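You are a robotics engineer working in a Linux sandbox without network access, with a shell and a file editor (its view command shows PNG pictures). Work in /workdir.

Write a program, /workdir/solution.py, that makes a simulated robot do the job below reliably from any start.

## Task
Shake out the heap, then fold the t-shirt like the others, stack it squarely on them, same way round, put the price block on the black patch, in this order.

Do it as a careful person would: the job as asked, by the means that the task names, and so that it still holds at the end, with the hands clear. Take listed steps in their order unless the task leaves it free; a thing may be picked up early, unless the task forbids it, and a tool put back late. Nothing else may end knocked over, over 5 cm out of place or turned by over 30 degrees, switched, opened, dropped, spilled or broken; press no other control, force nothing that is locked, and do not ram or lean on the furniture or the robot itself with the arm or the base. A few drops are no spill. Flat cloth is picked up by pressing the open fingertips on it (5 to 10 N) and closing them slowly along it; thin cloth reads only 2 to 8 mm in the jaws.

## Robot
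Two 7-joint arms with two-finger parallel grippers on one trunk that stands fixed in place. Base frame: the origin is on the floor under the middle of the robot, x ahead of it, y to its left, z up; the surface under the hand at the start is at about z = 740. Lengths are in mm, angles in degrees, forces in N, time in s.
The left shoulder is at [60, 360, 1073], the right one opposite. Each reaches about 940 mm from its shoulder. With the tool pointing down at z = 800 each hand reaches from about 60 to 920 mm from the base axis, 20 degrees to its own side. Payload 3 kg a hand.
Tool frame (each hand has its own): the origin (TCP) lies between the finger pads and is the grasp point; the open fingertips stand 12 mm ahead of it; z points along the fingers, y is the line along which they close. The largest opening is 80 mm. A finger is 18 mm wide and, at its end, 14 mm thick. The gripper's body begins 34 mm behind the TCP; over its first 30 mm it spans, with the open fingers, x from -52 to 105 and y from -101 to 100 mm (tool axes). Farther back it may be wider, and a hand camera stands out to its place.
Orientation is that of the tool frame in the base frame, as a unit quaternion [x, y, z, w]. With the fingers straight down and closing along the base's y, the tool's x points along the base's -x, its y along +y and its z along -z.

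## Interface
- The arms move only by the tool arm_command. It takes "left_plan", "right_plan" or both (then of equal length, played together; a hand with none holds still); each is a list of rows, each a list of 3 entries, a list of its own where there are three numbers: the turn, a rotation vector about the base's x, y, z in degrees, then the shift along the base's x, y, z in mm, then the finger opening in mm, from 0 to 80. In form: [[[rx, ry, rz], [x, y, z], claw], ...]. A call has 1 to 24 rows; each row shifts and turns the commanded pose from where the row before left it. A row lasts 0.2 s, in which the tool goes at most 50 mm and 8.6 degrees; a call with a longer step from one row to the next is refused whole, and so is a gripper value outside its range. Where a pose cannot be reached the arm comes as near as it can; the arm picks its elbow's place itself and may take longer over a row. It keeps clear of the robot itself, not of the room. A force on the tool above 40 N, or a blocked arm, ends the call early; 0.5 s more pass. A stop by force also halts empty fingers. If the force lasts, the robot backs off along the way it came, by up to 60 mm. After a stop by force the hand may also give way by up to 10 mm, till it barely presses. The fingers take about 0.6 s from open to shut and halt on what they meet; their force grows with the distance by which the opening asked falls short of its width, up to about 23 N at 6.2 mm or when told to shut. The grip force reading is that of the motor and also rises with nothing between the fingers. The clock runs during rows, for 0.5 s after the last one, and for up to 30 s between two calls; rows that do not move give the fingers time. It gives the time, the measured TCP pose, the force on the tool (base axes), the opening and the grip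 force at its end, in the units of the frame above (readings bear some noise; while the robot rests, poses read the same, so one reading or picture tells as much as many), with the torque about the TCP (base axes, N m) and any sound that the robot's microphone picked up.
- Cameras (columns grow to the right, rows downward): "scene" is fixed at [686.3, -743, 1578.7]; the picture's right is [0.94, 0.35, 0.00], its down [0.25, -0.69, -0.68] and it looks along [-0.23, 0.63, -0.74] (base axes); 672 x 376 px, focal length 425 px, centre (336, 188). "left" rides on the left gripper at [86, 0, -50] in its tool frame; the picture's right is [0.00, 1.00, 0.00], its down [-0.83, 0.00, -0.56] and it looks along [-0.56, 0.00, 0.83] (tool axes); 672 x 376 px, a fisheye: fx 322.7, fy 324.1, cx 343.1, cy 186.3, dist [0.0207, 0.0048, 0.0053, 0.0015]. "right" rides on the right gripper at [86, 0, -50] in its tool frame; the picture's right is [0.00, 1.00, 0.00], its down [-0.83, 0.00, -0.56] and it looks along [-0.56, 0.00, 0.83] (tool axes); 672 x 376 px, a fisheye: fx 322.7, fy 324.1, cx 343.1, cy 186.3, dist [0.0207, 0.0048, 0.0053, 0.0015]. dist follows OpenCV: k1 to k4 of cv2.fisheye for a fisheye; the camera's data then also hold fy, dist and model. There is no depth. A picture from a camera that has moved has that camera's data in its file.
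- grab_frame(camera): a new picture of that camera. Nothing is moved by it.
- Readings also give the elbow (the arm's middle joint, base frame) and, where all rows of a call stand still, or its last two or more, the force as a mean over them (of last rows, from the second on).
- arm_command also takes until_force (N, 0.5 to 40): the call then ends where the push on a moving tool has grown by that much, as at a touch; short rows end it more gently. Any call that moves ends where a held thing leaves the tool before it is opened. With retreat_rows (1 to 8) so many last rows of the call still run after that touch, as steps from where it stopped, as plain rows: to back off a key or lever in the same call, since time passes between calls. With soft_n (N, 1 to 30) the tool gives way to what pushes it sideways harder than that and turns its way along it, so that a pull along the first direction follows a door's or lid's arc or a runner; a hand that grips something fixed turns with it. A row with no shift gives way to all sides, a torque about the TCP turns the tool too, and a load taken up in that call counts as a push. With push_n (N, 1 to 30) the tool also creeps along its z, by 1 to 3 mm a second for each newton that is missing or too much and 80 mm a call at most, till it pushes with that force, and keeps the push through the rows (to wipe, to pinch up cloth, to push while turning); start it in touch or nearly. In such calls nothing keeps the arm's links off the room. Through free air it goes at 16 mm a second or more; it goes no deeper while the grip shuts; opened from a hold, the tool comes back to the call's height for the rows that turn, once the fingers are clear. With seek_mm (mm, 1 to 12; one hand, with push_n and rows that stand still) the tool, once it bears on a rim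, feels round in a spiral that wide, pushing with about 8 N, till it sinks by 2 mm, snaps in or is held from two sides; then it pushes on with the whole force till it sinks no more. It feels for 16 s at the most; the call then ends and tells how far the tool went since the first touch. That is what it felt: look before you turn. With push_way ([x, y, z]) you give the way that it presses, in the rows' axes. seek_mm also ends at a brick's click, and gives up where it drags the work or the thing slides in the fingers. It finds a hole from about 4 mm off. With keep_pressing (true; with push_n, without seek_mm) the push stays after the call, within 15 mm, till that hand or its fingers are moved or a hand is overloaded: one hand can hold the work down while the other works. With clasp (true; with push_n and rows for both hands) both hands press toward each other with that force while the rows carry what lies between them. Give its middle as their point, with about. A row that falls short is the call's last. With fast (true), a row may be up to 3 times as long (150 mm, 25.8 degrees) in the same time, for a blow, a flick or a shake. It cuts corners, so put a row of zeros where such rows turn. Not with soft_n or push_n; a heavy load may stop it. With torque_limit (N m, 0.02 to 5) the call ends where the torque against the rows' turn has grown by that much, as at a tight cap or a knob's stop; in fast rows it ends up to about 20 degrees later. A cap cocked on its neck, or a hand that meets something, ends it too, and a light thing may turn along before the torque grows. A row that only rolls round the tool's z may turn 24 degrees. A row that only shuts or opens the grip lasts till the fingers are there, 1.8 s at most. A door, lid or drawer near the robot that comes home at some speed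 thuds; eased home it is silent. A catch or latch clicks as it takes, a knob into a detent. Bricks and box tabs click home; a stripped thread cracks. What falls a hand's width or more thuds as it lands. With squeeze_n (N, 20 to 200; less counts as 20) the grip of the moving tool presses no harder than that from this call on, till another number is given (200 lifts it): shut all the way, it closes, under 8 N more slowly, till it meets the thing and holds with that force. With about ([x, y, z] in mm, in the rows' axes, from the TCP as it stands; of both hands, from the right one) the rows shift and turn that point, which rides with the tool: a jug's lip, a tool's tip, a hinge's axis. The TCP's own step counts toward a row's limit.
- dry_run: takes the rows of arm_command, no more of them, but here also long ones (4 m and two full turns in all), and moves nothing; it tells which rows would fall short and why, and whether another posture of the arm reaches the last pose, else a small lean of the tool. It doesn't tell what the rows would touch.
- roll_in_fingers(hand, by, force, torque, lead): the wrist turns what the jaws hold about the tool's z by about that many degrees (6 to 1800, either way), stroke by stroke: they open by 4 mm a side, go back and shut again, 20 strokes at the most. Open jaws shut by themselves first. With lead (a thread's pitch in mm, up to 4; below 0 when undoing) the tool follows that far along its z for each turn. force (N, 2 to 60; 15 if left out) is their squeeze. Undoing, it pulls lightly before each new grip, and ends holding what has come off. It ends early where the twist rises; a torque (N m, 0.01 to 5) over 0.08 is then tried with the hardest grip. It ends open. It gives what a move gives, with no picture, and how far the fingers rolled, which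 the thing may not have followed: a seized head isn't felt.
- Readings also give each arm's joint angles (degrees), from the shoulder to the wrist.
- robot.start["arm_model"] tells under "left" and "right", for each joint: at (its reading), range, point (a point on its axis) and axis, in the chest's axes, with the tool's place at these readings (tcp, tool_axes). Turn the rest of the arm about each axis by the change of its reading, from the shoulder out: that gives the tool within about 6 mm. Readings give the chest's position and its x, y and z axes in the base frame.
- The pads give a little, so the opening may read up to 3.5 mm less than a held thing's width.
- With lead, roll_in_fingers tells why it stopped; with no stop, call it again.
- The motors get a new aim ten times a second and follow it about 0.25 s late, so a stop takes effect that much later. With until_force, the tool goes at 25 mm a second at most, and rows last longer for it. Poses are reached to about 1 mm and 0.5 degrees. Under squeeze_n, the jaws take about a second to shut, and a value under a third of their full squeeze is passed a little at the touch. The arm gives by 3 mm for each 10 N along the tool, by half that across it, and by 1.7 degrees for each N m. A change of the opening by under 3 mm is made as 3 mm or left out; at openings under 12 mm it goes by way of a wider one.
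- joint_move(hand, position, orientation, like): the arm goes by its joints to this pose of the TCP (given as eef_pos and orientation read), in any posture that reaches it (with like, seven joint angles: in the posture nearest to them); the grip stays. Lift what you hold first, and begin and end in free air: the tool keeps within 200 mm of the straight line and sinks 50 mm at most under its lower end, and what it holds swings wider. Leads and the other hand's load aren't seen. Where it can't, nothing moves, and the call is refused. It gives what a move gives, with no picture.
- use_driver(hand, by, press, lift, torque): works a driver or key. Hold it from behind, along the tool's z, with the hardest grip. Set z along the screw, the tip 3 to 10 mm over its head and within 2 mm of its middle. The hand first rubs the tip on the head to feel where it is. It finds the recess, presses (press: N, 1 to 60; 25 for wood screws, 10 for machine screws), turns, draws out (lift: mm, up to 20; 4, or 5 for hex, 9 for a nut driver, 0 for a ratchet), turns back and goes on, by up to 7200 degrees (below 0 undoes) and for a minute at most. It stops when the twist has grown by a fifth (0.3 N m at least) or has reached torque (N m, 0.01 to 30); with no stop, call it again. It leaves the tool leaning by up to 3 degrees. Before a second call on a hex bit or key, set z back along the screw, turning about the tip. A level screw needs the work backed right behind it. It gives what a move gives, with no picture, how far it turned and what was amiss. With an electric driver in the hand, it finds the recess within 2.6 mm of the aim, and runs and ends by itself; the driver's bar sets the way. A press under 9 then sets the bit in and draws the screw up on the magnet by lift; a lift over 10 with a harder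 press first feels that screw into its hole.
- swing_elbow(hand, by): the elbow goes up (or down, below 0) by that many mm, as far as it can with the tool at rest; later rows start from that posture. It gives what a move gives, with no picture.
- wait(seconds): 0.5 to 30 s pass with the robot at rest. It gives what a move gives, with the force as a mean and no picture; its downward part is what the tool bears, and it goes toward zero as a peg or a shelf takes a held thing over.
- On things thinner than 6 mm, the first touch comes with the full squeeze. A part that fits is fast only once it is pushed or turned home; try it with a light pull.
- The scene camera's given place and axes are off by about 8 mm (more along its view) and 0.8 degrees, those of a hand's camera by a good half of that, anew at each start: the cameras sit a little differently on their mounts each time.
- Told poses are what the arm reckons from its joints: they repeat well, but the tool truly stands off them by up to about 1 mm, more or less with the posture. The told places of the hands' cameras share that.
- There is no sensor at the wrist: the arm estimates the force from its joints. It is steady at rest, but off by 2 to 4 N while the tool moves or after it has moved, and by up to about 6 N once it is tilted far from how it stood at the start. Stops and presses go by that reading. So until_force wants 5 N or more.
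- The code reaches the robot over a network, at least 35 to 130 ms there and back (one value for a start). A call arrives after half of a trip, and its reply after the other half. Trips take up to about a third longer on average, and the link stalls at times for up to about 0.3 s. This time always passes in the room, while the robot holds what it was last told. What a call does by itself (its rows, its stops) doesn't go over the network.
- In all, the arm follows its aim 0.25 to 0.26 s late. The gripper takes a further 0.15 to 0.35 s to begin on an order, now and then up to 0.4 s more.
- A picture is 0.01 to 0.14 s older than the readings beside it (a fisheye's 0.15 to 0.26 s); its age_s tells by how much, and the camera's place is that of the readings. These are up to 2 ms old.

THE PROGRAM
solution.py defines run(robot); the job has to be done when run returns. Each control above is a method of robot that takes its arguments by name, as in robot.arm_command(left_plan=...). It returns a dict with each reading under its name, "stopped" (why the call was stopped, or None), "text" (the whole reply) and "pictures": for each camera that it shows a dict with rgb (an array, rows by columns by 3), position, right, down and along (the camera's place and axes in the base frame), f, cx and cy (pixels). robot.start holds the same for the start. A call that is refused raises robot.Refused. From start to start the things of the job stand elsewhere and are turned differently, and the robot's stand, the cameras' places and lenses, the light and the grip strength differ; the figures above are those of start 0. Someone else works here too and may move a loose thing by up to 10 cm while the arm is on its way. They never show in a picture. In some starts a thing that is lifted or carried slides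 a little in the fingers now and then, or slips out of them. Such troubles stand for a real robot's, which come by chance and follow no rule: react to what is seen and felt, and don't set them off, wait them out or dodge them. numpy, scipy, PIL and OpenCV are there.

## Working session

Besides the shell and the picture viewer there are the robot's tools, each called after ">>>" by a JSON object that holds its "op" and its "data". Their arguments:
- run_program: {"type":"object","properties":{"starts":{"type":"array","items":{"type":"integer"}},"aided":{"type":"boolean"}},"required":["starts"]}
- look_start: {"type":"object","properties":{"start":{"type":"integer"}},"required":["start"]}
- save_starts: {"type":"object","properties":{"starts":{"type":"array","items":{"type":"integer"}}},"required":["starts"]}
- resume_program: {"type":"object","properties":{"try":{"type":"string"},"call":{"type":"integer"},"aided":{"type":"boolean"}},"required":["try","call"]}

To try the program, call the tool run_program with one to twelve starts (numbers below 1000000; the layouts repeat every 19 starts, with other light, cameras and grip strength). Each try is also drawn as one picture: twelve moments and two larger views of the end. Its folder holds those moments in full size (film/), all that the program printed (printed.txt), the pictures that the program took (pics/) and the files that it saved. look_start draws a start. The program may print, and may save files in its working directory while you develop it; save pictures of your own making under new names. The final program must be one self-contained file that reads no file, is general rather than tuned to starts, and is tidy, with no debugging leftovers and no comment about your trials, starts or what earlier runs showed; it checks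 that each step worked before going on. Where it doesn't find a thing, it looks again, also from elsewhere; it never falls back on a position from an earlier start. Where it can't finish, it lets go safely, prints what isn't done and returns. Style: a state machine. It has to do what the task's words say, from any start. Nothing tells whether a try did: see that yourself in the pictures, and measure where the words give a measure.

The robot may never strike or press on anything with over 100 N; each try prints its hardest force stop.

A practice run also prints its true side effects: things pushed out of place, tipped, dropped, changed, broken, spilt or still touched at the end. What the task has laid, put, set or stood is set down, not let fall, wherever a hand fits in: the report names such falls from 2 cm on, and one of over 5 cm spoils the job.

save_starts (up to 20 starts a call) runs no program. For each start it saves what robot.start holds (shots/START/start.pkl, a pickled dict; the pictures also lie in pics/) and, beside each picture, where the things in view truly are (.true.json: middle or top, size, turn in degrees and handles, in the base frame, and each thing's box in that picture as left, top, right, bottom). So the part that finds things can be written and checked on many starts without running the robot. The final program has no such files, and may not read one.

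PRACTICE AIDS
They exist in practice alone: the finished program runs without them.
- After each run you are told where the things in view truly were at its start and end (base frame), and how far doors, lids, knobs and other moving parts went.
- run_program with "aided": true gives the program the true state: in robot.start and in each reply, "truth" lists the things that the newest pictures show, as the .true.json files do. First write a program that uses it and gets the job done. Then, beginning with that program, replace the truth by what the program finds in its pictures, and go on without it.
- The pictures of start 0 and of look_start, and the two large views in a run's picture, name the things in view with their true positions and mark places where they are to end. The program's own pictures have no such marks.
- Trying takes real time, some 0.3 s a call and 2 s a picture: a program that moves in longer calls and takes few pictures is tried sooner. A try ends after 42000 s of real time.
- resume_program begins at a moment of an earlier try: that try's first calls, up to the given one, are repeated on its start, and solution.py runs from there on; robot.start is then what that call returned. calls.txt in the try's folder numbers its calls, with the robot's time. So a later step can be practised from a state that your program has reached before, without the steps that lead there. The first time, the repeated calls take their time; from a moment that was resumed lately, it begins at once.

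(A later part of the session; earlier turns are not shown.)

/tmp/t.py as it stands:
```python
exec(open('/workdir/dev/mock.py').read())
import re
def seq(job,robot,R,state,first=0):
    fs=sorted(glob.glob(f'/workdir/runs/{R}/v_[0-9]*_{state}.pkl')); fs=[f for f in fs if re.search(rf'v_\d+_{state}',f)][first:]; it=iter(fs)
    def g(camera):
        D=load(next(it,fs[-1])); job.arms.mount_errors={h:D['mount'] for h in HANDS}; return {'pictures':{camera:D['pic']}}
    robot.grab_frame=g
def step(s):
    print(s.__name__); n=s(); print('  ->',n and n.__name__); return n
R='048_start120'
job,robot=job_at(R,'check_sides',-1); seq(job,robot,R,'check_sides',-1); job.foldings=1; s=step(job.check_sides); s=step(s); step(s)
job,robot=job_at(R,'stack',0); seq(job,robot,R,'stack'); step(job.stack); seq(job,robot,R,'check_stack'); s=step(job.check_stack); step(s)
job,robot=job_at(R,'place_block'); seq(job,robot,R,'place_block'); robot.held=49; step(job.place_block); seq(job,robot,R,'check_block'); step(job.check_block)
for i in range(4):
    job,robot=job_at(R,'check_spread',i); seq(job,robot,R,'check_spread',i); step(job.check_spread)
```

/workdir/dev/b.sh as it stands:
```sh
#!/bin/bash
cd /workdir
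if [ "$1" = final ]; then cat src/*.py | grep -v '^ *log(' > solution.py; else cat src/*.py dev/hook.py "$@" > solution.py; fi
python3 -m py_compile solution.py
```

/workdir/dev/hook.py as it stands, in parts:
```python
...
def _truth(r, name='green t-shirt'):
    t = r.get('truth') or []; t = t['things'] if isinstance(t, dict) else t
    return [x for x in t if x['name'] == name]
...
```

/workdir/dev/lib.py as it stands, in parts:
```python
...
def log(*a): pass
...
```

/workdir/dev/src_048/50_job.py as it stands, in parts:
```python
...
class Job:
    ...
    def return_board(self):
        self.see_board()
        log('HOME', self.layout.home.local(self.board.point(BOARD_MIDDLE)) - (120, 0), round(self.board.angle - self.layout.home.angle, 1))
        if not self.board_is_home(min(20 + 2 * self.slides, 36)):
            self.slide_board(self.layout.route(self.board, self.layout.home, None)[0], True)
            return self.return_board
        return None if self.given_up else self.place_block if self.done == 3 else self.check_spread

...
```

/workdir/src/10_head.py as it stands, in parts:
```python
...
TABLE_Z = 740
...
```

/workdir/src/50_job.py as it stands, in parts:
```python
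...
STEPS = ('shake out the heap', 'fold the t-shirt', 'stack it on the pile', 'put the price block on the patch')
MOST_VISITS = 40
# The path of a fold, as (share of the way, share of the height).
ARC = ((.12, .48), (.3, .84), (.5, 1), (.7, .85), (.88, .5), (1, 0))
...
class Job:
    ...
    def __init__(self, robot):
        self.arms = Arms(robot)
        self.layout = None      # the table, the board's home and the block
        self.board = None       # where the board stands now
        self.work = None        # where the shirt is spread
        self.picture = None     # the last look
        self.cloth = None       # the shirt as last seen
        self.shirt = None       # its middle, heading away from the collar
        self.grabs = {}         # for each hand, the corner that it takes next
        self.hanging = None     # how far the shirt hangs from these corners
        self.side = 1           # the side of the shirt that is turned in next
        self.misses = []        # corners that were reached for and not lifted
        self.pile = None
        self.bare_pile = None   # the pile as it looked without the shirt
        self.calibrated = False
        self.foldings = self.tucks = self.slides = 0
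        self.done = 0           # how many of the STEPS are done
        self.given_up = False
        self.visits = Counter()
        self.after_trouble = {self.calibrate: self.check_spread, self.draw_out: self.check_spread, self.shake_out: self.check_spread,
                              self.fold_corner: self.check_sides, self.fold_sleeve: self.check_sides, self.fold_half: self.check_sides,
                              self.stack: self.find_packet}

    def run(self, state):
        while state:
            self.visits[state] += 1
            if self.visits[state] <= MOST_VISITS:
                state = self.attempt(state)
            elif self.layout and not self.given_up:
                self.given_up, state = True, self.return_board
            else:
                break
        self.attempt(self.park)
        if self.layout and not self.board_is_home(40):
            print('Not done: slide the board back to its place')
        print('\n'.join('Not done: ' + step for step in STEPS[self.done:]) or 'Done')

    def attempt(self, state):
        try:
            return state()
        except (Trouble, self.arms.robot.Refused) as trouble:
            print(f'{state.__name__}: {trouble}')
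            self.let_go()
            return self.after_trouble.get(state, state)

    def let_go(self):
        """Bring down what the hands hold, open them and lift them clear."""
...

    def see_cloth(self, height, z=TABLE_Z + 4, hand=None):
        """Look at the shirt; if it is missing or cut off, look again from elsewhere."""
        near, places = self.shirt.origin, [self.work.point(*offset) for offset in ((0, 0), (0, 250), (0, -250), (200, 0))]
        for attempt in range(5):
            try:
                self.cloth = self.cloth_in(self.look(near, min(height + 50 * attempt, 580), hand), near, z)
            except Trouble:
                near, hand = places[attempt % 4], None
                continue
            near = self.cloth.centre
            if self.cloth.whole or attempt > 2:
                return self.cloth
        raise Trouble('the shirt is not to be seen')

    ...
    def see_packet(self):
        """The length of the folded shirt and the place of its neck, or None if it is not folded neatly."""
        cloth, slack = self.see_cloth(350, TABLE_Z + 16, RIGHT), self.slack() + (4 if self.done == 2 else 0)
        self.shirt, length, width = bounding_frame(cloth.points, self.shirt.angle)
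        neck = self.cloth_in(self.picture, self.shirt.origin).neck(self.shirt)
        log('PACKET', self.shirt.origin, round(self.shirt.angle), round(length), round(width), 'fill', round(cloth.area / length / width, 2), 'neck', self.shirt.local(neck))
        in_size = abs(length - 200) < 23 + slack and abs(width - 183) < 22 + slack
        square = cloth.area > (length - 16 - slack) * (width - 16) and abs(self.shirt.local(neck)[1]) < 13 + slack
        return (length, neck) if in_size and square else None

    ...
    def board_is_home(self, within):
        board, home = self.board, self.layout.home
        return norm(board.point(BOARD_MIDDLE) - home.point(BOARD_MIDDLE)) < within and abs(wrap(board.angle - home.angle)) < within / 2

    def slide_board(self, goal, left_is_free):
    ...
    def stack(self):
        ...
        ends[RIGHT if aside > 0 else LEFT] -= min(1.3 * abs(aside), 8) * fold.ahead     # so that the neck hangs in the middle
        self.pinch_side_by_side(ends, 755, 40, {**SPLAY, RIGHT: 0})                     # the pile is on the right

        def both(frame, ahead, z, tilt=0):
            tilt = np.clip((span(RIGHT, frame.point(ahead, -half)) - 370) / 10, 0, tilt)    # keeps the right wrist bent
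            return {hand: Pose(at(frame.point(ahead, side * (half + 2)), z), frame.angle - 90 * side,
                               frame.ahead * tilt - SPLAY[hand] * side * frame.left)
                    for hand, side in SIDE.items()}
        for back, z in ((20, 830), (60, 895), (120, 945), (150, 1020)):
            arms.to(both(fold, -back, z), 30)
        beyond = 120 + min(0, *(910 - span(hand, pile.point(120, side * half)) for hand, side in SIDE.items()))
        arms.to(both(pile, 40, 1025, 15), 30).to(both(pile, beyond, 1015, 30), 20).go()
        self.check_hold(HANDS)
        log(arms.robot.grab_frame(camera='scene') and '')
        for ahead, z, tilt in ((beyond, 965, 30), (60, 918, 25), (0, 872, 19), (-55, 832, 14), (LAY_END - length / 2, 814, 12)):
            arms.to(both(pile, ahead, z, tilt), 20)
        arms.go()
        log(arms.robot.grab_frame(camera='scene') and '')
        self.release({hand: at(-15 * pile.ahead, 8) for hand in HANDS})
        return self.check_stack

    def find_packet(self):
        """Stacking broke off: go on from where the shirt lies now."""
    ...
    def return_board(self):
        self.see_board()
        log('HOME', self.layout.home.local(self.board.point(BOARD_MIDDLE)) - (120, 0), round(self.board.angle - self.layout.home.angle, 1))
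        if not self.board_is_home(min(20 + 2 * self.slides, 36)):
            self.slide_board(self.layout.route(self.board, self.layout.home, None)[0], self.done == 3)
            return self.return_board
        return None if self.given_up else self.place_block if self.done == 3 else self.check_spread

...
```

View /workdir/runs/049_start134/film.png

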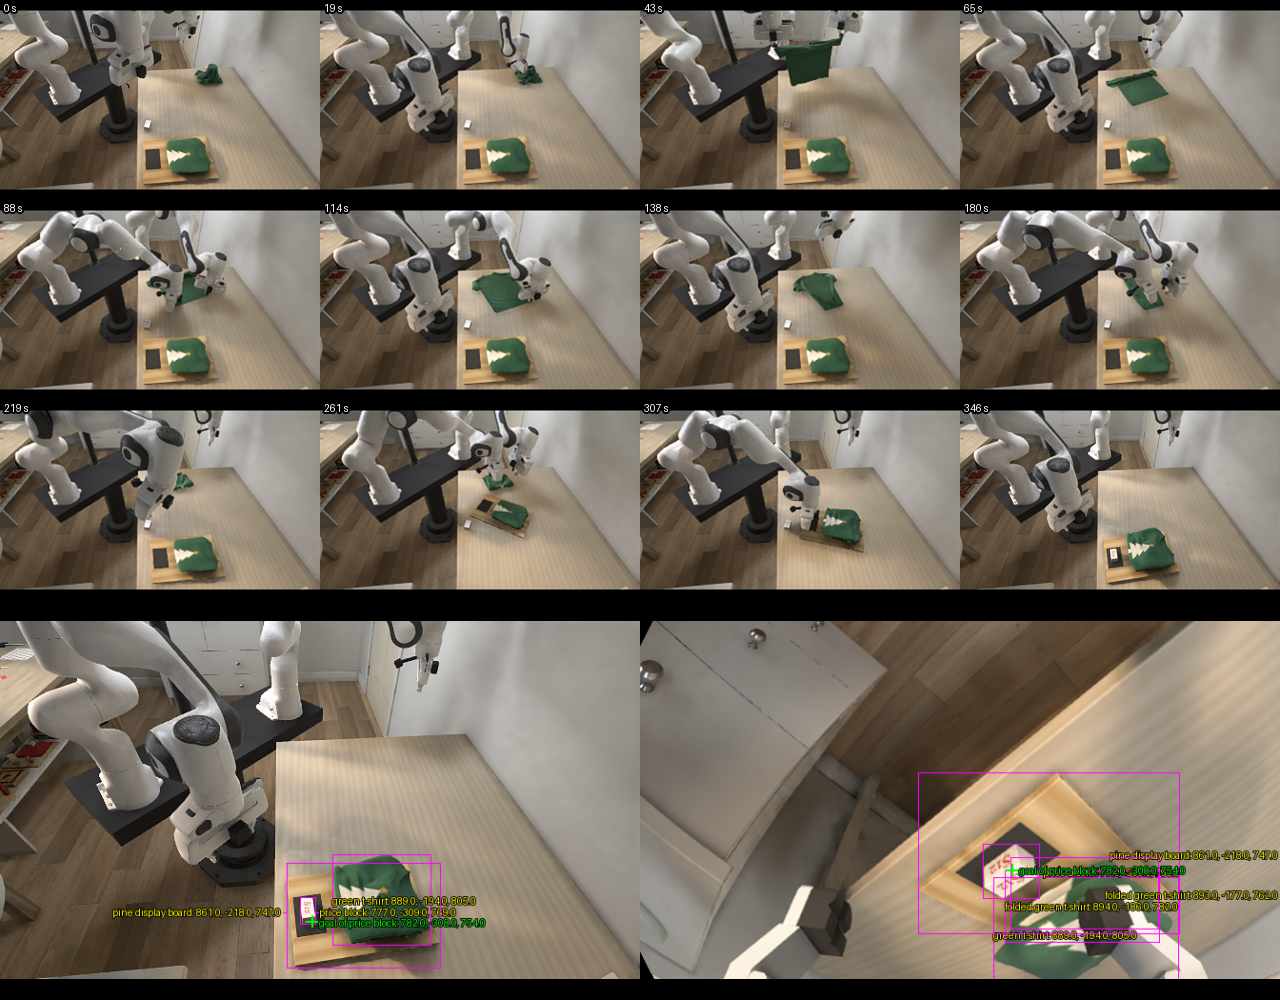

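```bash
cd /workdir && cat > dev/sub.py <<'EOF'
def sub(f, a, b, n=1):
    s=open(f).read(); assert s.count(a)==n, (f, a, s.count(a)); open(f,'w').write(s.replace(a,b))
H='src/10_head.py'; V='src/20_vision.py'; P='src/30_plan.py'; A='src/40_arms.py'; J='src/50_job.py'
EOF
python3 - <<'EOF'
exec(open('dev/sub.py').read())
sub(J, '''self.layout.home, None)[0], self.done == 3)''', '''self.layout.home, None)[0], True)''')
sub(J, '''< within / 2
''', '''< .65 * within
''')
sub(J, '(120, 945), (150, 1020))', '(100, 945), (100, 1020))')
sub(J, 'self.see_cloth(350, TABLE_Z + 16, RIGHT)', 'self.see_cloth(350, TABLE_Z + 16)')
sub(J, 'def see_cloth(self, height, z=TABLE_Z + 4, hand=None):', 'def see_cloth(self, height, z=TABLE_Z + 4):')
sub(J, '''min(height + 50 * attempt, 580), hand), near, z)
            except Trouble:
                near, hand = places[attempt % 4], None
''', '''min(height + 50 * attempt, 580)), near, z)
            except Trouble:
                near = places[attempt % 4]
''')
sub(J, 'MOST_VISITS = 40\n', 'MOST_VISITS, MOST_TROUBLES = 40, 10     # for any one state\n')
sub(J, 'self.visits = Counter()\n', 'self.visits, self.troubles = Counter(), Counter()\n')
sub(J, 'if self.visits[state] <= MOST_VISITS:', 'if self.visits[state] <= MOST_VISITS and self.troubles[state] < MOST_TROUBLES:')
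sub(J, '''            self.let_go()
            return self.after''', '''            self.troubles[state] += 1
            self.let_go()
            return self.after''')
sub(J, '''            return self.check_stack
        return self.check_packet
''', '''            return self.check_stack
        return self.check_packet if self.troubles[self.stack] % 2 else self.take_off
''')
EOF
cat > /tmp/stop.py <<'EOF'
def variant(robot):
    global FORCE
    FORCE = round(robot.start['right_eef_pos'][0]) % 4 == 0
    log('VARIANT', int(FORCE))
EOF
dev/b.sh /tmp/stop.py dev/full.py; python3 /tmp/t.py 2>&1 | grep -v " go " | tail -5; python3 dev/sp.py /tmp/a.png 049_start133
```

```text
    SPREAD [548.  -7.] 90 0.712 (array([683.,  14.]), 6, 276) cuffs (array([468., 185.]), array([ 414., -231.])) print 0 margin 3
  -> shake_out
check_spread
    SPREAD [551.  -8.] 0 0.954 (array([734.,  -6.]), 3, 272) cuffs (array([510., 176.]), array([ 742., -142.])) print 0 margin 51
  -> fold_corner
```

View /tmp/a.png

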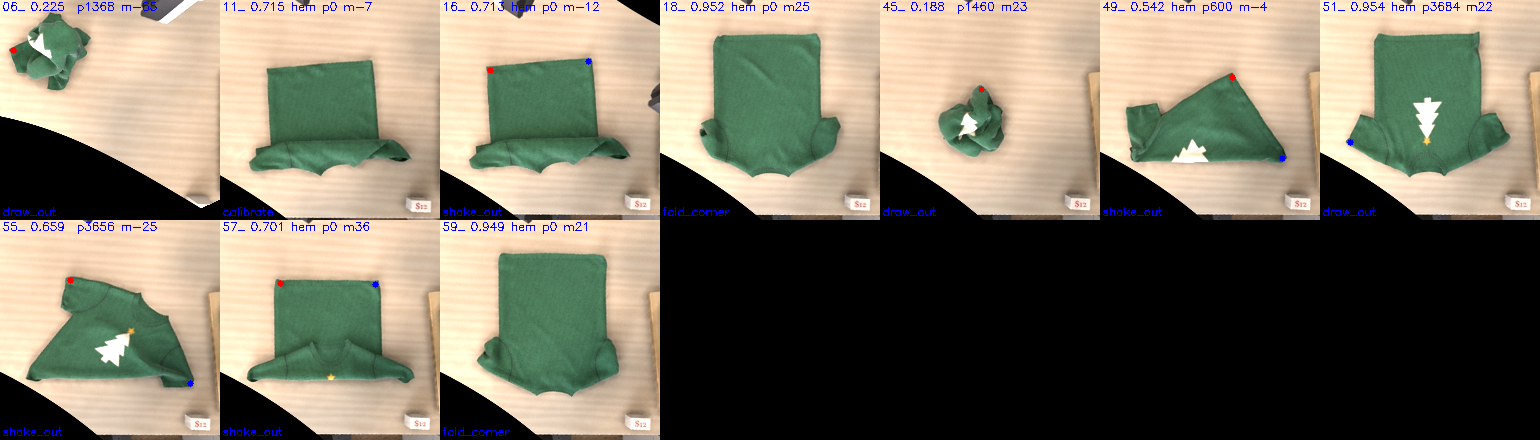

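```bash
cd /workdir && cat > /tmp/stop.py <<'EOF'
def variant(robot):
    global FORCE
    b = _truth(robot.start, 'price block')
    FORCE = bool(b) and b[0]['centre'][0] < 480 and round(robot.start['right_eef_pos'][0]) % 2 == 0
    log('VARIANT', int(FORCE))
EOF
dev/b.sh /tmp/stop.py dev/full.py
```

```text
(no output)
```

>>> {"op": "run_program", "data": {"starts": [136,137,138,139,140,141,142,145,147,148,149,151], "aided": true}}

```text
start 136: the program ran to its end; ended at 374 s after 299 calls; force stops 0; side effects: none; picture: runs/050_start136/film.png
truly, at the start (base frame, mm): green t-shirt middle [660.0, 389.0, 775.0], its own corners (two of the hem, then the upper outer ends) [[617.0, 299.0, 742.0], [683.0, 362.0, 741.0], [760.0, 403.0, 741.0], [562.0, 423.0, 741.0]], the middle of its top edge [689.0, 491.0, 748.0], 23% lying open; price block middle [616.0, -195.0, 755.0], turned -60.0 degrees; black patch top [835.0, -304.0, 754.0], turned -35.0 degrees; folded green t-shirt middle [934.0, -172.0, 782.0], turned -34.0 degrees; pine display board middle [904.0, -206.0, 747.0], turned -35.0 degrees; folded green t-shirt middle [930.0, -162.0, 762.0], turned -37.0 degrees
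truly, at the end (base frame, mm): green t-shirt middle [908.0, -163.0, 807.0], its own corners (two of the hem, then the upper outer ends) [[922.0, -72.0, 797.0], [977.0, -133.0, 808.0], [953.0, -150.0, 816.0], [922.0, -145.0, 821.0]], the middle of its top edge [952.0, -72.0, 794.0], 29% lying open; price block middle [821.0, -291.0, 769.0], turned -31.0 degrees; black patch top [828.0, -290.0, 754.0], turned -31.0 degrees; pine display board middle [889.0, -188.0, 747.0], turned -31.0 degrees; folded green t-shirt middle [917.0, -151.0, 782.0], turned -29.0 degrees; folded green t-shirt middle [912.0, -141.0, 762.0], turned -32.0 degrees
Done

start 137: the program ran to its end; ended at 360 s after 300 calls; force stops 0; side effects: none; picture: runs/050_start137/film.png
truly, at the start (base frame, mm): green t-shirt middle [679.0, 406.0, 775.0], its own corners (two of the hem, then the upper outer ends) [[628.0, 319.0, 742.0], [700.0, 376.0, 741.0], [780.0, 411.0, 741.0], [583.0, 447.0, 741.0]], the middle of its top edge [716.0, 504.0, 748.0], 22% lying open; price block middle [648.0, -203.0, 755.0], turned -49.0 degrees; black patch top [805.0, -335.0, 754.0], turned -39.0 degrees
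truly, at the end (base frame, mm): green t-shirt middle [909.0, -192.0, 806.0], its own corners (two of the hem, then the upper outer ends) [[920.0, -101.0, 799.0], [986.0, -181.0, 807.0], [980.0, -209.0, 808.0], [933.0, -162.0, 804.0]], the middle of its top edge [964.0, -103.0, 791.0], 31% lying open; price block middle [805.0, -323.0, 769.0], turned -35.0 degrees; black patch top [809.0, -322.0, 754.0], turned -36.0 degrees; pine display board middle [879.0, -224.0, 747.0], turned -36.0 degrees; folded green t-shirt middle [908.0, -190.0, 782.0], turned -34.0 degrees; folded green t-shirt middle [905.0, -180.0, 762.0], turned -37.0 degrees
Done

start 138: the program ran to its end; ended at 385 s after 312 calls; force stops 0; side effects: none; picture: runs/050_start138/film.png
truly, at the start (base frame, mm): green t-shirt middle [683.0, 422.0, 775.0], its own corners (two of the hem, then the upper outer ends) [[608.0, 356.0, 742.0], [693.0, 387.0, 741.0], [781.0, 395.0, 741.0], [605.0, 491.0, 741.0]], the middle of its top edge [749.0, 503.0, 748.0], 22% lying open; price block middle [653.0, -217.0, 755.0], turned -40.0 degrees; black patch top [831.0, -316.0, 754.0], turned -41.0 degrees; folded green t-shirt middle [942.0, -193.0, 782.0], turned -39.0 degrees
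truly, at the end (base frame, mm): green t-shirt middle [940.0, -197.0, 806.0], its own corners (two of the hem, then the upper outer ends) [[959.0, -104.0, 804.0], [1010.0, -175.0, 804.0], [995.0, -220.0, 802.0], [974.0, -189.0, 805.0]], the middle of its top edge [993.0, -107.0, 794.0], 30% lying open; price block middle [833.0, -309.0, 769.0], turned -38.0 degrees; black patch top [837.0, -308.0, 754.0], turned -39.0 degrees; pine display board middle [912.0, -215.0, 747.0], turned -39.0 degrees; folded green t-shirt middle [943.0, -182.0, 782.0], turned -38.0 degrees; folded green t-shirt middle [941.0, -172.0, 762.0], turned -40.0 degrees
Done

start 139: the program ran to its end; ended at 588 s after 473 calls; force stops 0; side effects: none; picture: runs/050_start139/film.png
truly, at the start (base frame, mm): green t-shirt middle [795.0, 184.0, 775.0], its own corners (two of the hem, then the upper outer ends) [[695.0, 177.0, 742.0], [782.0, 150.0, 741.0], [856.0, 103.0, 741.0], [776.0, 286.0, 741.0]], the middle of its top edge [897.0, 208.0, 748.0], 22% lying open; price block middle [303.0, -232.0, 755.0], turned -89.0 degrees; black patch top [342.0, -414.0, 754.0], turned -96.0 degrees; folded green t-shirt middle [505.0, -435.0, 782.0], turned -95.0 degrees; folded green t-shirt middle [511.0, -431.0, 762.0], turned -97.0 degrees; pine display board middle [461.0, -427.0, 747.0], turned -96.0 degrees
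truly, at the end (base frame, mm): green t-shirt middle [490.0, 36.0, 752.0], its own corners (two of the hem, then the upper outer ends) [[402.0, 47.0, 744.0], [410.0, 18.0, 745.0], [457.0, 15.0, 760.0], [451.0, 77.0, 749.0]], the middle of its top edge [395.0, 44.0, 742.0], 29% lying open; price block middle [303.0, -232.0, 755.0], turned -89.0 degrees; black patch top [347.0, -415.0, 754.0], turned -95.0 degrees; pine display board middle [467.0, -426.0, 747.0], turned -95.0 degrees; folded green t-shirt middle [511.0, -433.0, 782.0], turned -94.0 degrees; folded green t-shirt middle [517.0, -429.0, 762.0], turned -96.0 degrees
check_packet: the shirt is not to be seen
check_packet: the shirt is not to be seen
check_packet: the shirt is not to be seen
check_packet: the shirt is not to be seen
check_packet: the shirt is not to be seen
check_packet: the shirt is not to be seen
check_packet: the shirt is not to be seen
check_packet: the shirt is not to be seen
check_packet: the shirt is not to be seen
check_packet: the shirt is not to be seen
return_board: a move is out of reach
return_board: a move is out of reach
return_board: a move is out of reach
return_board: a move is out of reach
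return_board: a move is out of reach
return_board: a move is out of reach
return_board: a move is out of reach
return_board: a move is out of reach
return_board: a move is out of reach
return_board: a move is out of reach
park: a move is out of reach
Not done: fold the t-shirt
Not done: stack it on the pile
Not done: put the price block on the patch

start 140: the program ran to its end; ended at 356 s after 248 calls; force stops 0; side effects: none; picture: runs/050_start140/film.png
truly, at the start (base frame, mm): green t-shirt middle [718.0, 173.0, 775.0], its own corners (two of the hem, then the upper outer ends) [[619.0, 163.0, 742.0], [707.0, 139.0, 741.0], [782.0, 95.0, 741.0], [695.0, 275.0, 741.0]], the middle of its top edge [819.0, 202.0, 748.0], 23% lying open; price block middle [366.0, -252.0, 755.0], turned -103.0 degrees; black patch top [405.0, -427.0, 754.0], turned -96.0 degrees; folded green t-shirt middle [569.0, -448.0, 782.0], turned -95.0 degrees; folded green t-shirt middle [574.0, -444.0, 762.0], turned -97.0 degrees; pine display board middle [524.0, -440.0, 747.0], turned -96.0 degrees
truly, at the end (base frame, mm): green t-shirt middle [563.0, -447.0, 804.0], its own corners (two of the hem, then the upper outer ends) [[656.0, -396.0, 799.0], [647.0, -499.0, 802.0], [586.0, -486.0, 813.0], [567.0, -458.0, 815.0]], the middle of its top edge [663.0, -444.0, 796.0], 29% lying open; price block middle [410.0, -427.0, 769.0], turned -96.0 degrees; black patch top [411.0, -428.0, 754.0], turned -96.0 degrees; folded green t-shirt middle [574.0, -449.0, 782.0], turned -95.0 degrees; folded green t-shirt middle [580.0, -445.0, 762.0], turned -97.0 degrees; pine display board middle [530.0, -441.0, 747.0], turned -96.0 degrees
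Done

start 141: the program ran to its end; ended at 961 s after 674 calls; force stops 0; side effects: none; picture: runs/050_start141/film.png
truly, at the start (base frame, mm): green t-shirt middle [678.0, 419.0, 775.0], its own corners (two of the hem, then the upper outer ends) [[634.0, 330.0, 742.0], [701.0, 391.0, 741.0], [779.0, 432.0, 741.0], [580.0, 454.0, 741.0]], the middle of its top edge [708.0, 520.0, 748.0], 23% lying open; price block middle [631.0, -215.0, 755.0], turned -20.0 degrees; black patch top [800.0, -281.0, 754.0], turned -54.0 degrees; pine display board middle [897.0, -211.0, 747.0], turned -54.0 degrees; folded green t-shirt middle [936.0, -188.0, 782.0], turned -53.0 degrees
truly, at the end (base frame, mm): green t-shirt middle [936.0, -186.0, 805.0], its own corners (two of the hem, then the upper outer ends) [[961.0, -93.0, 800.0], [1005.0, -174.0, 802.0], [981.0, -168.0, 798.0], [945.0, -136.0, 798.0]], the middle of its top edge [1018.0, -122.0, 793.0], 30% lying open; price block middle [799.0, -276.0, 769.0], turned -53.0 degrees; black patch top [800.0, -274.0, 754.0], turned -53.0 degrees; pine display board middle [896.0, -202.0, 747.0], turned -53.0 degrees; folded green t-shirt middle [934.0, -178.0, 782.0], turned -52.0 degrees; folded green t-shirt middle [935.0, -172.0, 762.0], turned -55.0 degrees
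Done

start 142: the program ran to its end; ended at 355 s after 273 calls; force stops 0; side effects: none; picture: runs/050_start142/film.png
truly, at the start (base frame, mm): green t-shirt middle [602.0, 368.0, 775.0], its own corners (two of the hem, then the upper outer ends) [[552.0, 282.0, 742.0], [623.0, 339.0, 741.0], [703.0, 374.0, 741.0], [506.0, 409.0, 741.0]], the middle of its top edge [638.0, 467.0, 748.0], 23% lying open; price block middle [621.0, -187.0, 755.0], turned -49.0 degrees; black patch top [825.0, -307.0, 754.0], turned -43.0 degrees
truly, at the end (base frame, mm): green t-shirt middle [937.0, -181.0, 804.0], its own corners (two of the hem, then the upper outer ends) [[957.0, -93.0, 800.0], [1043.0, -173.0, 803.0], [955.0, -172.0, 806.0], [968.0, -160.0, 811.0]], the middle of its top edge [1011.0, -111.0, 793.0], 31% lying open; price block middle [820.0, -301.0, 769.0], turned -44.0 degrees; black patch top [825.0, -300.0, 754.0], turned -43.0 degrees; pine display board middle [906.0, -212.0, 747.0], turned -43.0 degrees; folded green t-shirt middle [941.0, -182.0, 782.0], turned -42.0 degrees; folded green t-shirt middle [941.0, -174.0, 762.0], turned -44.0 degrees
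Done

start 145: the program ran to its end; ended at 764 s after 540 calls; force stops 0; side effects: none; picture: runs/050_start145/film.png
truly, at the start (base frame, mm): green t-shirt middle [708.0, 174.0, 775.0], its own corners (two of the hem, then the upper outer ends) [[609.0, 186.0, 742.0], [689.0, 143.0, 741.0], [753.0, 83.0, 741.0], [708.0, 278.0, 741.0]], the middle of its top edge [813.0, 179.0, 748.0], 22% lying open; price block middle [370.0, -248.0, 755.0], turned -96.0 degrees; black patch top [403.0, -445.0, 754.0], turned -94.0 degrees; folded green t-shirt middle [568.0, -460.0, 782.0], turned -93.0 degrees; folded green t-shirt middle [573.0, -455.0, 762.0], turned -95.0 degrees; pine display board middle [523.0, -453.0, 747.0], turned -94.0 degrees
truly, at the end (base frame, mm): green t-shirt middle [556.0, -460.0, 805.0], its own corners (two of the hem, then the upper outer ends) [[631.0, -413.0, 800.0], [623.0, -508.0, 798.0], [586.0, -442.0, 799.0], [613.0, -438.0, 806.0]], the middle of its top edge [661.0, -476.0, 794.0], 32% lying open; price block middle [407.0, -443.0, 769.0], turned -95.0 degrees; black patch top [406.0, -444.0, 754.0], turned -95.0 degrees; folded green t-shirt middle [570.0, -462.0, 782.0], turned -94.0 degrees; folded green t-shirt middle [575.0, -457.0, 762.0], turned -96.0 degrees; pine display board middle [526.0, -454.0, 747.0], turned -95.0 degrees
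draw_out: the shirt is not drawn out
Done

start 147: the program ran to its end; ended at 701 s after 517 calls; force stops 0; side effects: price block tipped; picture: runs/050_start147/film.png
truly, at the start (base frame, mm): green t-shirt middle [764.0, 182.0, 775.0], its own corners (two of the hem, then the upper outer ends) [[663.0, 184.0, 742.0], [748.0, 150.0, 741.0], [817.0, 97.0, 741.0], [753.0, 286.0, 741.0]], the middle of its top edge [867.0, 198.0, 748.0], 23% lying open; price block middle [294.0, -251.0, 755.0], turned -108.0 degrees; black patch top [359.0, -447.0, 754.0], turned -94.0 degrees; folded green t-shirt middle [524.0, -462.0, 782.0], turned -93.0 degrees; folded green t-shirt middle [529.0, -457.0, 762.0], turned -95.0 degrees; pine display board middle [479.0, -455.0, 747.0], turned -94.0 degrees
truly, at the end (base frame, mm): green t-shirt middle [530.0, -457.0, 806.0], its own corners (two of the hem, then the upper outer ends) [[616.0, -401.0, 798.0], [584.0, -495.0, 812.0], [576.0, -496.0, 817.0], [559.0, -476.0, 818.0]], the middle of its top edge [634.0, -446.0, 789.0], 30% lying open; price block middle [366.0, -446.0, 769.0], turned -95.0 degrees; black patch top [365.0, -447.0, 754.0], turned -94.0 degrees; folded green t-shirt middle [529.0, -461.0, 782.0], turned -92.0 degrees; folded green t-shirt middle [535.0, -456.0, 762.0], turned -95.0 degrees; pine display board middle [485.0, -454.0, 747.0], turned -94.0 degrees
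take_off: stopped in row 2 (right hand): the held thing left the tool; the commanded pose is now the measured one
draw_out: the shirt is not drawn out
place_block: stopped in row 7 (right hand): the held thing left the tool; the commanded pose is now the measured one
Done

start 148: the program ran to its end; ended at 1048 s after 807 calls; force stops 0; side effects: none; picture: runs/050_start148/film.png
truly, at the start (base frame, mm): green t-shirt middle [654.0, 406.0, 775.0], its own corners (two of the hem, then the upper outer ends) [[594.0, 326.0, 742.0], [671.0, 374.0, 741.0], [755.0, 400.0, 741.0], [563.0, 458.0, 741.0]], the middle of its top edge [701.0, 500.0, 748.0], 23% lying open; price block middle [647.0, -201.0, 755.0], turned -23.0 degrees; black patch top [827.0, -314.0, 754.0], turned -35.0 degrees; folded green t-shirt middle [925.0, -181.0, 782.0], turned -34.0 degrees; pine display board middle [896.0, -216.0, 747.0], turned -35.0 degrees; folded green t-shirt middle [921.0, -172.0, 762.0], turned -37.0 degrees
truly, at the end (base frame, mm): green t-shirt middle [907.0, -179.0, 806.0], its own corners (two of the hem, then the upper outer ends) [[897.0, -88.0, 794.0], [964.0, -156.0, 810.0], [973.0, -167.0, 805.0], [932.0, -150.0, 801.0]], the middle of its top edge [960.0, -89.0, 794.0], 31% lying open; price block middle [821.0, -301.0, 769.0], turned -31.0 degrees; black patch top [828.0, -299.0, 754.0], turned -31.0 degrees; pine display board middle [889.0, -196.0, 747.0], turned -31.0 degrees; folded green t-shirt middle [916.0, -160.0, 782.0], turned -29.0 degrees; folded green t-shirt middle [911.0, -150.0, 762.0], turned -32.0 degrees
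Done

start 149: the program ran to its end; ended at 1085 s after 791 calls; force stops 0; side effects: none; picture: runs/050_start149/film.png
truly, at the start (base frame, mm): green t-shirt middle [713.0, -103.0, 775.0], its own corners (two of the hem, then the upper outer ends) [[622.0, -144.0, 742.0], [713.0, -139.0, 741.0], [798.0, -157.0, 741.0], [659.0, -14.0, 741.0]], the middle of its top edge [800.0, -44.0, 748.0], 23% lying open; price block middle [294.0, -484.0, 755.0], turned -96.0 degrees; black patch top [345.0, -668.0, 754.0], turned -90.0 degrees; desk lamp middle [-40.0, -981.0, 1088.0], turned -180.0 degrees; desk lamp switch middle [-86.0, -1053.0, 882.0], slid to -0.0 (shut 0.0, open 2.0); top left craft chest drawer middle [-131.0, -959.0, 693.0], slid to 0.0 (shut 0.0, open 343.0)
truly, at the end (base frame, mm): green t-shirt middle [522.0, -665.0, 805.0], its own corners (two of the hem, then the upper outer ends) [[602.0, -610.0, 801.0], [599.0, -706.0, 799.0], [574.0, -703.0, 806.0], [538.0, -639.0, 808.0]], the middle of its top edge [624.0, -660.0, 790.0], 30% lying open; price block middle [353.0, -668.0, 769.0], turned -90.0 degrees; black patch top [357.0, -668.0, 754.0], turned -89.0 degrees; folded green t-shirt middle [521.0, -669.0, 782.0], turned -88.0 degrees; folded green t-shirt middle [528.0, -664.0, 762.0], turned -91.0 degrees; pine display board middle [477.0, -666.0, 747.0], turned -89.0 degrees
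truly, parts that move: desk lamp switch slides from 0 (shut) to 2 (open) mm: -0 at the start, -0 to -0 on the way, -0 at the end; top left craft chest drawer slides from 0 (shut) to 343 (open) mm: 0 at the start, 0 to 0 on the way, 0 at the end
draw_out: the shirt is not drawn out
Done

start 151: the program ran to its end; ended at 1215 s after 900 calls; force stops 0; side effects: none; picture: runs/050_start151/film.png
truly, at the start (base frame, mm): green t-shirt middle [644.0, 549.0, 775.0], its own corners (two of the hem, then the upper outer ends) [[594.0, 463.0, 742.0], [665.0, 520.0, 741.0], [745.0, 555.0, 741.0], [549.0, 590.0, 741.0]], the middle of its top edge [681.0, 647.0, 748.0], 23% lying open; price block middle [629.0, -55.0, 755.0], turned -34.0 degrees; black patch top [764.0, -170.0, 754.0], turned -49.0 degrees
truly, at the end (base frame, mm): green t-shirt middle [889.0, -41.0, 806.0], its own corners (two of the hem, then the upper outer ends) [[912.0, 53.0, 800.0], [972.0, -28.0, 799.0], [926.0, -27.0, 812.0], [874.0, -10.0, 806.0]], the middle of its top edge [957.0, 33.0, 795.0], 29% lying open; price block middle [766.0, -158.0, 769.0], turned -43.0 degrees; black patch top [771.0, -154.0, 754.0], turned -45.0 degrees; desk lamp middle [736.0, -651.0, 1088.0], turned -135.0 degrees; desk lamp switch middle [754.0, -735.0, 882.0], slid to -0.0 (shut 0.0, open 2.0); top left craft chest drawer middle [656.0, -700.0, 693.0], slid to 0.0 (shut 0.0, open 343.0); pine display board middle [855.0, -69.0, 747.0], turned -45.0 degrees
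truly, parts that move: top left craft chest drawer slides from 0 (shut) to 343 (open) mm: 0 at the start, 0 to 0 on the way, 0 at the end; desk lamp switch slides from 0 (shut) to 2 (open) mm: -0 at the start, -0 to -0 on the way, -0 at the end
draw_out: the cloth is not in the fingers
Done
```

```bash
cd /workdir; grep -n "" runs/050_start139/log.txt | sed -n '/== fold_half/,$p' | tail -n +1 | grep -n "" | sed -n '1,3p' | cut -c1-200; L=$(grep -n "== fold_half" runs/050_start139/log.txt | tail -1 | cut -d: -f1); sed -n "$((L-6)),$((L+14))p" runs/050_start139/log.txt | cut -c1-330; echo; sed -n '/== place_block/,$p' runs/050_start147/log.txt | grep -v " pic " | cut -c1-200
```

```text
1:114:== fold_half (after call 135)
2:115:#137 [1102s 196] fold_half/pinch_side_by_side/pinch |l [754,101,866] Fz-0.7 w35.6 q[14,48,5,76,14,56,-84] Ey283 |r [748,-30,866] Fz-0.1 w36.3 q[17,52,9,72,10,54,-70] Ey-262
3:116:#138 pic 28_fold_half right 788.0 0.55 [[743, 54, 755], [737, 29, 758], [481, 44, 771], [487, 74, 768], [388, 49, 742]]
#399 [3207s 562] check_sides/see_cloth/look |l [577,28,1126] Fz-2.4 w79.6 q[8,39,42,60,-20,116,12] Ey271 |r [609,-364,941] Fz-0.3 w79.6 q[17,11,-17,126,4,44,-3] Ey-344
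#400 [3208s 563] check_sides/see_cloth/look/straighten |l [577,28,1126] Fz-2.5 w79.6 q[8,39,42,60,-20,116,12] Ey271 |r [609,-363,941] Fz-0.2 w79.6 q[17,11,-17,126,4,44,-3] Ey-344
#401 pic 69_check_sides left 779.0 0.56 [[749, 50, 764], [743, 17, 756], [462, 13, 771], [449, 80, 757], [389, 46, 742]]
SIDES [19.  6.] [(-150, 87, -94), (-95, 86, -96), (-40, 82, -98), (15, 80, -98), (70, 78, -92), (125, 76, -85), (180, 70, -77)]
== check_strip (after call 401)
STRAIGHT [577.  29.] -2.7 181 [(-150, 91, -91), (-95, 91, -90), (-40, 88, -90), (15, 91, -87), (70, 92, -76), (125, 88, -68), (180, 80, -57)] 189 collar 8 hem 148
== fold_half (after call 401)
#403 [3214s 568] fold_half/pinch_side_by_side/pinch |l [757,93,866] Fz0.9 w35.4 q[-13,61,47,74,-29,60,-63] Ey371 |r [750,-29,866] Fz0.7 w35.9 q[18,52,7,71,12,55,-72] Ey-258
#404 pic 70_fold_half right 779.0 0.56 [[749, 50, 764], [743, 17, 756], [462, 13, 771], [449, 80, 757], [389, 46, 742]]
#406 [3246s 573] fold_half/pinch_side_by_side/pinch |l [757,94,757] Fz1.1 w3.2 q[-10,71,42,70,-31,53,-64] Ey358 |r [749,-29,757] Fz3.2 w3.0 q[19,64,6,66,14,48,-74] Ey-247
#408 [3302s 578] fold_half/turn_over |l [432,98,773] Fz0.9 w3.2 q[61,34,-34,149,-43,-30,-14] Ey180 |r [424,-26,771] Fz-0.3 w3.0 q[40,30,6,147,15,-21,-58] Ey-205
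#410 [3333s 581] fold_half/turn_over/release |l [404,98,842] Fz-0.2 w20.2 q[46,26,-25,126,-131,-33,69] Ey235 |r [397,-25,840] Fz-0.8 w20.0 q[8,15,35,148,16,9,-61] Ey-293
== check_packet (after call 410)
#411 DRY check_packet/see_packet/see_cloth/look left hand would fall short: row 2, 3, 4, 5, 6, 7, 8, 9, 10, 11, 12, 13 (row 2: joint 5, 6 at its end (1 is at the shoulder); short by 11.0 mm and 4.0 degrees; another posture of the arm reaches the last pose)
#412 DRY check_packet/see_packet/see_cloth/look left hand would fall short: row 2, 3, 4, 5, 6, 7, 8, 9, 10, 11, 12, 13 (row 2: joint 5, 6 at its end (1 is at the shoulder); short by 17.0 mm and 5.0 degrees; another posture of the arm reaches the last pose)
#413 DRY check_packet/see_packet/see_cloth/look left hand would fall short: row 2, 3, 4, 5, 6, 7, 8, 9, 10, 11, 12, 13, 14 (row 2: joint 5, 6 at its end (1 is at the shoulder); short by 18.0 mm and 5.0 degrees; another posture of the arm reaches the last pose)
#414 DRY check_packet/see_packet/see_cloth/look left hand would fall short: row 3, 4, 5, 6, 7, 8, 9, 10, 11, 12, 13, 14, 15 (row 3: joint 5, 6 at its end (1 is at the shoulder); short by 29.0 mm and 7.0 degrees; another posture of the arm reaches the last pose)
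#415 DRY check_packet/see_packet/see_cloth/look left hand would fall short: row 2, 3, 4, 5, 6, 7, 8, 9, 10, 11, 12, 13 (row 2: joint 5, 6 at its end (1 is at the shoulder); short by 25.0 mm and 4.0 degrees; another posture of the arm reaches the last pose)
TROUBLE the shirt is not to be seen
#417 [3336s 583] let_go |l [404,98,880] Fz0.1 w20.2 q[29,20,-2,123,-153,-33,91] Ey274 |r [397,-25,880] Fz2.0 w20.0 q[3,8,41,148,22,16,-64] Ey-300
== check_packet (after call 417)

== place_block (after call 475)
#477 [3657s 668] place_block/see_block/search/look |l [609,406,940] Fz2.3 w79.9 q[-11,11,6,126,-1,44,1] Ey378 |r [327,-238,937] Fz0.4 w79.9 q[12,-16,13,155,3,68,-3] Ey-344
#480 [3660s 671] place_block |r [295,-251,890] Fz-0.1 w79.9 q[9,-20,13,168,17,52,26] Ey-346
#483 [3663s 672] place_block |r [294,-251,810] Fz-0.9 w79.9 q[8,-1,14,168,18,33,24] Ey-329
#485 [3667s 675] place_block |r [294,-252,760] Fz-1.0 w79.9 q[8,12,13,166,18,22,23] Ey-319
#487 [3670s 676] place_block |r [294,-252,760] Fz-1.2 w50.0 q[8,12,13,166,18,22,23] Ey-319
#489 [3673s 678] place_block |r [305,-280,797] Fz-0.5 w40.0 q[6,2,11,168,14,29,19] Ey-336
      >> stopped in row 7 (right hand): the held thing left the tool; the commanded pose is now the measured one
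TROUBLE stopped in row 7 (right hand): the held thing left the tool; the commanded pose is now the measured one
#491 [3674s 679] let_go |r [304,-281,879] Fz0.2 w40.0 q[6,-18,10,169,13,48,21] Ey-347
== place_block (after call 491)
#493 [3676s 681] place_block/see_block/search/look |l [608,408,940] Fz0.4 w79.9 q[-11,10,6,126,-1,44,1] Ey378 |r [326,-237,938] Fz-0.2 w79.9 q[12,-16,13,155,3,68,-3] Ey-344
#496 [3678s 683] place_block |r [325,-269,889] Fz0.6 w79.9 q[5,-20,13,169,16,44,34] Ey-345
#499 [3680s 684] place_block |r [325,-271,810] Fz0.8 w79.9 q[5,0,13,168,16,25,32] Ey-335
#501 [3683s 687] place_block |r [326,-271,769] Fz0.9 w79.9 q[5,11,13,166,16,16,31] Ey-330
#503 [3685s 688] place_block |r [326,-271,769] Fz1.2 w50.0 q[5,11,13,166,16,16,31] Ey-330
#505 [3690s 691] place_block |r [363,-446,798] Fz-0.9 w50.0 q[-12,5,-4,165,-5,19,-7] Ey-389
#507 [3693s 693] place_block |r [364,-446,785] Fz0.1 w49.6 q[-12,9,-4,164,-4,16,-7] Ey-392
      >> stopped in row 6 (right hand): the force on the tool changed by as much as was asked; the commanded pose now lies on the row's line, as far along as the tool got
#509 [3695s 695] place_block |r [363,-446,875] Fz0.3 w71.8 q[-12,-12,-4,166,-4,35,-7] Ey-368
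== check_block (after call 509)
#511 [3697s 696] check_block/see_block/search/look |l [607,408,940] Fz0.6 w79.9 q[-11,10,6,126,-1,44,1] Ey378 |r [396,-454,936] Fz0.1 w79.5 q[-12,-6,-4,145,0,68,0] Ey-376
BLOCK [1. 1.] 88
#514 [3700s 698] check_block/look |l [608,408,940] Fz0.5 w79.9 q[-11,10,6,126,-1,44,1] Ey378 |r [545,-463,956] Fz-0.3 w79.5 q[-10,15,-2,114,1,78,-1] Ey-391

#517 [3702s 701] park |l [608,408,940] Fz-0.5 w79.9 q[-11,10,6,126,-2,43,2] Ey377 |r [609,-408,940] Fz-1.8 w79.5 q[-6,11,1,126,-1,43,0] Ey-373
```

```bash
cd /workdir && cat > dev/sum.sh <<'EOF'
#!/bin/bash
# sum.sh RUN : one line of gates per start
for d in /workdir/runs/$1_start*; do echo "--- ${d##*start} $(grep -c '== shake_out' $d/log.txt) shakes $(grep -c '== draw_out' $d/log.txt) draws $(grep VARIANT $d/log.txt)"
grep -E "^(STRAIGHT|PACKET|ASIDE|STACK|== take_off)" $d/log.txt | sed -E 's/STRAIGHT \[[^]]*\] \S+ ([0-9]+) \[.*\] /strip \1 /; s/PACKET \[[^]]*\] \S+/pk/; s/ \(after.*//' | awk '/^pk/{if(last=="pk")next} {last=$1; printf "%s%s", ($1=="strip"&&NR>1?"\n":(NR>1?" | ":"")), $0} END{print ""}' | tr -s ' '; done
EOF
chmod +x dev/sum.sh; dev/sum.sh 050
```

```text
--- 136 1 shakes 1 draws VARIANT 0
strip 171 189 collar 4 hem 144 | pk 190 178 fill 0.89 neck [-82. -1.] | ASIDE 6.1 | STACK [-101. -85.] [86. 98.] print 3852 [-51. 14.] neck [71. 11.]
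--- 137 1 shakes 1 draws VARIANT 0
strip 174 194 collar 1 hem 154 | pk 196 180 fill 0.91 neck [-85. -1.] | ASIDE 1.3 | STACK [-104. -97.] [95. 98.] print 4320 [-46. 10.] neck [81. 4.]
--- 138 2 shakes 1 draws VARIANT 0
strip 177 188 collar 6 hem 150 | pk 190 177 fill 0.9 neck [-80. 7.] | ASIDE 11.5 | STACK [-107. -93.] [86. 93.] print 3856 [-59. 5.] neck [71. 9.]
--- 139 3 shakes 3 draws VARIANT 1
strip 172 186 collar 3 hem 151 | pk 193 179 fill 0.92 neck [-85. 1.] | ASIDE 7.2 | STACK [-97. -83.] [ 98. 105.] print 3624 [-50. 15.] neck [83. 19.] | == take_off
strip 181 189 collar 8 hem 148
--- 140 1 shakes 1 draws VARIANT 0
strip 178 196 collar 1 hem 154 | pk 189 181 fill 0.92 neck [-82. 1.] | ASIDE 2.2 | STACK [-101. -87.] [ 97. 103.] print 3744 [-63. 5.] neck [80. 13.]
--- 141 8 shakes 4 draws VARIANT 0
strip 179 191 collar 3 hem 156 | pk 187 185 fill 0.92 neck [-82. -3.] | ASIDE 6.3 | STACK [-96. -96.] [96. 97.] print 3280 [-50. 7.] neck [79. 25.] | == take_off
strip 170 189 collar 4 hem 154 | pk 193 174 fill 0.92 neck [-83. 3.] | ASIDE 4.2 | STACK [-97. -99.] [98. 82.] print 3892 [-45. -10.] neck [85. -4.]
--- 142 1 shakes 1 draws VARIANT 0
strip 177 195 collar 7 hem 159 | pk 191 189 fill 0.88 neck [-82. -3.] | ASIDE -1.2 | STACK [-100. -94.] [98. 97.] print 3888 [-48. 8.] neck [84. -7.]
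--- 145 4 shakes 4 draws VARIANT 1
strip 164 194 collar 5 hem 147 | pk 193 168 fill 0.93 neck [-84. -7.] | ASIDE -3.1 | STACK [-100. -81.] [100. 95.] print 3876 [-53. 0.] neck [83. 9.] | == take_off
strip 184 196 collar 5 hem 171 | pk 194 187 fill 0.9 neck [-84. -1.] | ASIDE 2.3 | STACK [-107. -95.] [97. 94.] print 3792 [-57. -5.] neck [83. -7.]
--- 147 4 shakes 3 draws VARIANT 1
strip 169 190 collar 0 hem 128 | pk 194 174 fill 0.92 neck [-85. 1.] | ASIDE -8.5 | STACK [-109. -93.] [95. 87.] print 4036 [-58. 7.] neck [ 77. -11.] | == take_off | == take_off
strip 176 186 collar 2 hem 150 | pk 191 176 fill 0.93 neck [-84. 1.] | ASIDE 5.4 | STACK [-91. -85.] [103. 104.] print 3716 [-44. 5.] neck [88. 16.]
--- 148 10 shakes 5 draws VARIANT 0
strip 165 186 collar 2 hem 145 | pk 188 167 fill 0.92 neck [-82. 5.] | ASIDE 13.4 | STACK [-98. -85.] [90. 91.] print 3940 [-44. 17.] neck [79. 17.] | == take_off
strip 183 186 collar 1 hem 148 | pk 192 183 fill 0.91 neck [-83. 1.] | ASIDE 3.2 | STACK [-115. -93.] [86. 96.] print 3904 [-58. -3.] neck [69. -7.]
--- 149 5 shakes 6 draws VARIANT 1
strip 173 187 collar 0 hem 154 | pk 190 179 fill 0.91 neck [-82. -1.] | ASIDE -2.1 | STACK [-92. -92.] [107. 102.] print 3704 [-48. 1.] neck [92. 5.] | == take_off
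strip 178 184 collar 3 hem 152 | pk 181 188 fill 0.92 neck [-84. 2.] | ASIDE -5.4 | STACK [ -91. -103.] [104. 105.] print 2748 [-53. 7.] neck [84. 25.] | == take_off
strip 170 176 collar 3 hem 153 | pk 186 181 fill 0.89 neck [-79. -5.] | ASIDE -0.4 | STACK [-91. -87.] [103. 95.] print 3808 [-45. -2.] neck [89. 8.]
--- 151 12 shakes 6 draws VARIANT 0
strip 172 194 collar 6 hem 151 | pk 189 174 fill 0.91 neck [-83. 5.] | ASIDE 6.8 | STACK [-100. -91.] [ 93. 100.] print 4104 [-54. 12.] neck [76. 22.] | == take_off
strip 160 191 collar 1 hem 149
strip 164 188 collar 4 hem 150 | pk 190 169 fill 0.92 neck [-81. 5.] | ASIDE 9.4 | STACK [-102. -92.] [93. 91.] print 4376 [-47. 3.] neck [80. 6.]
```

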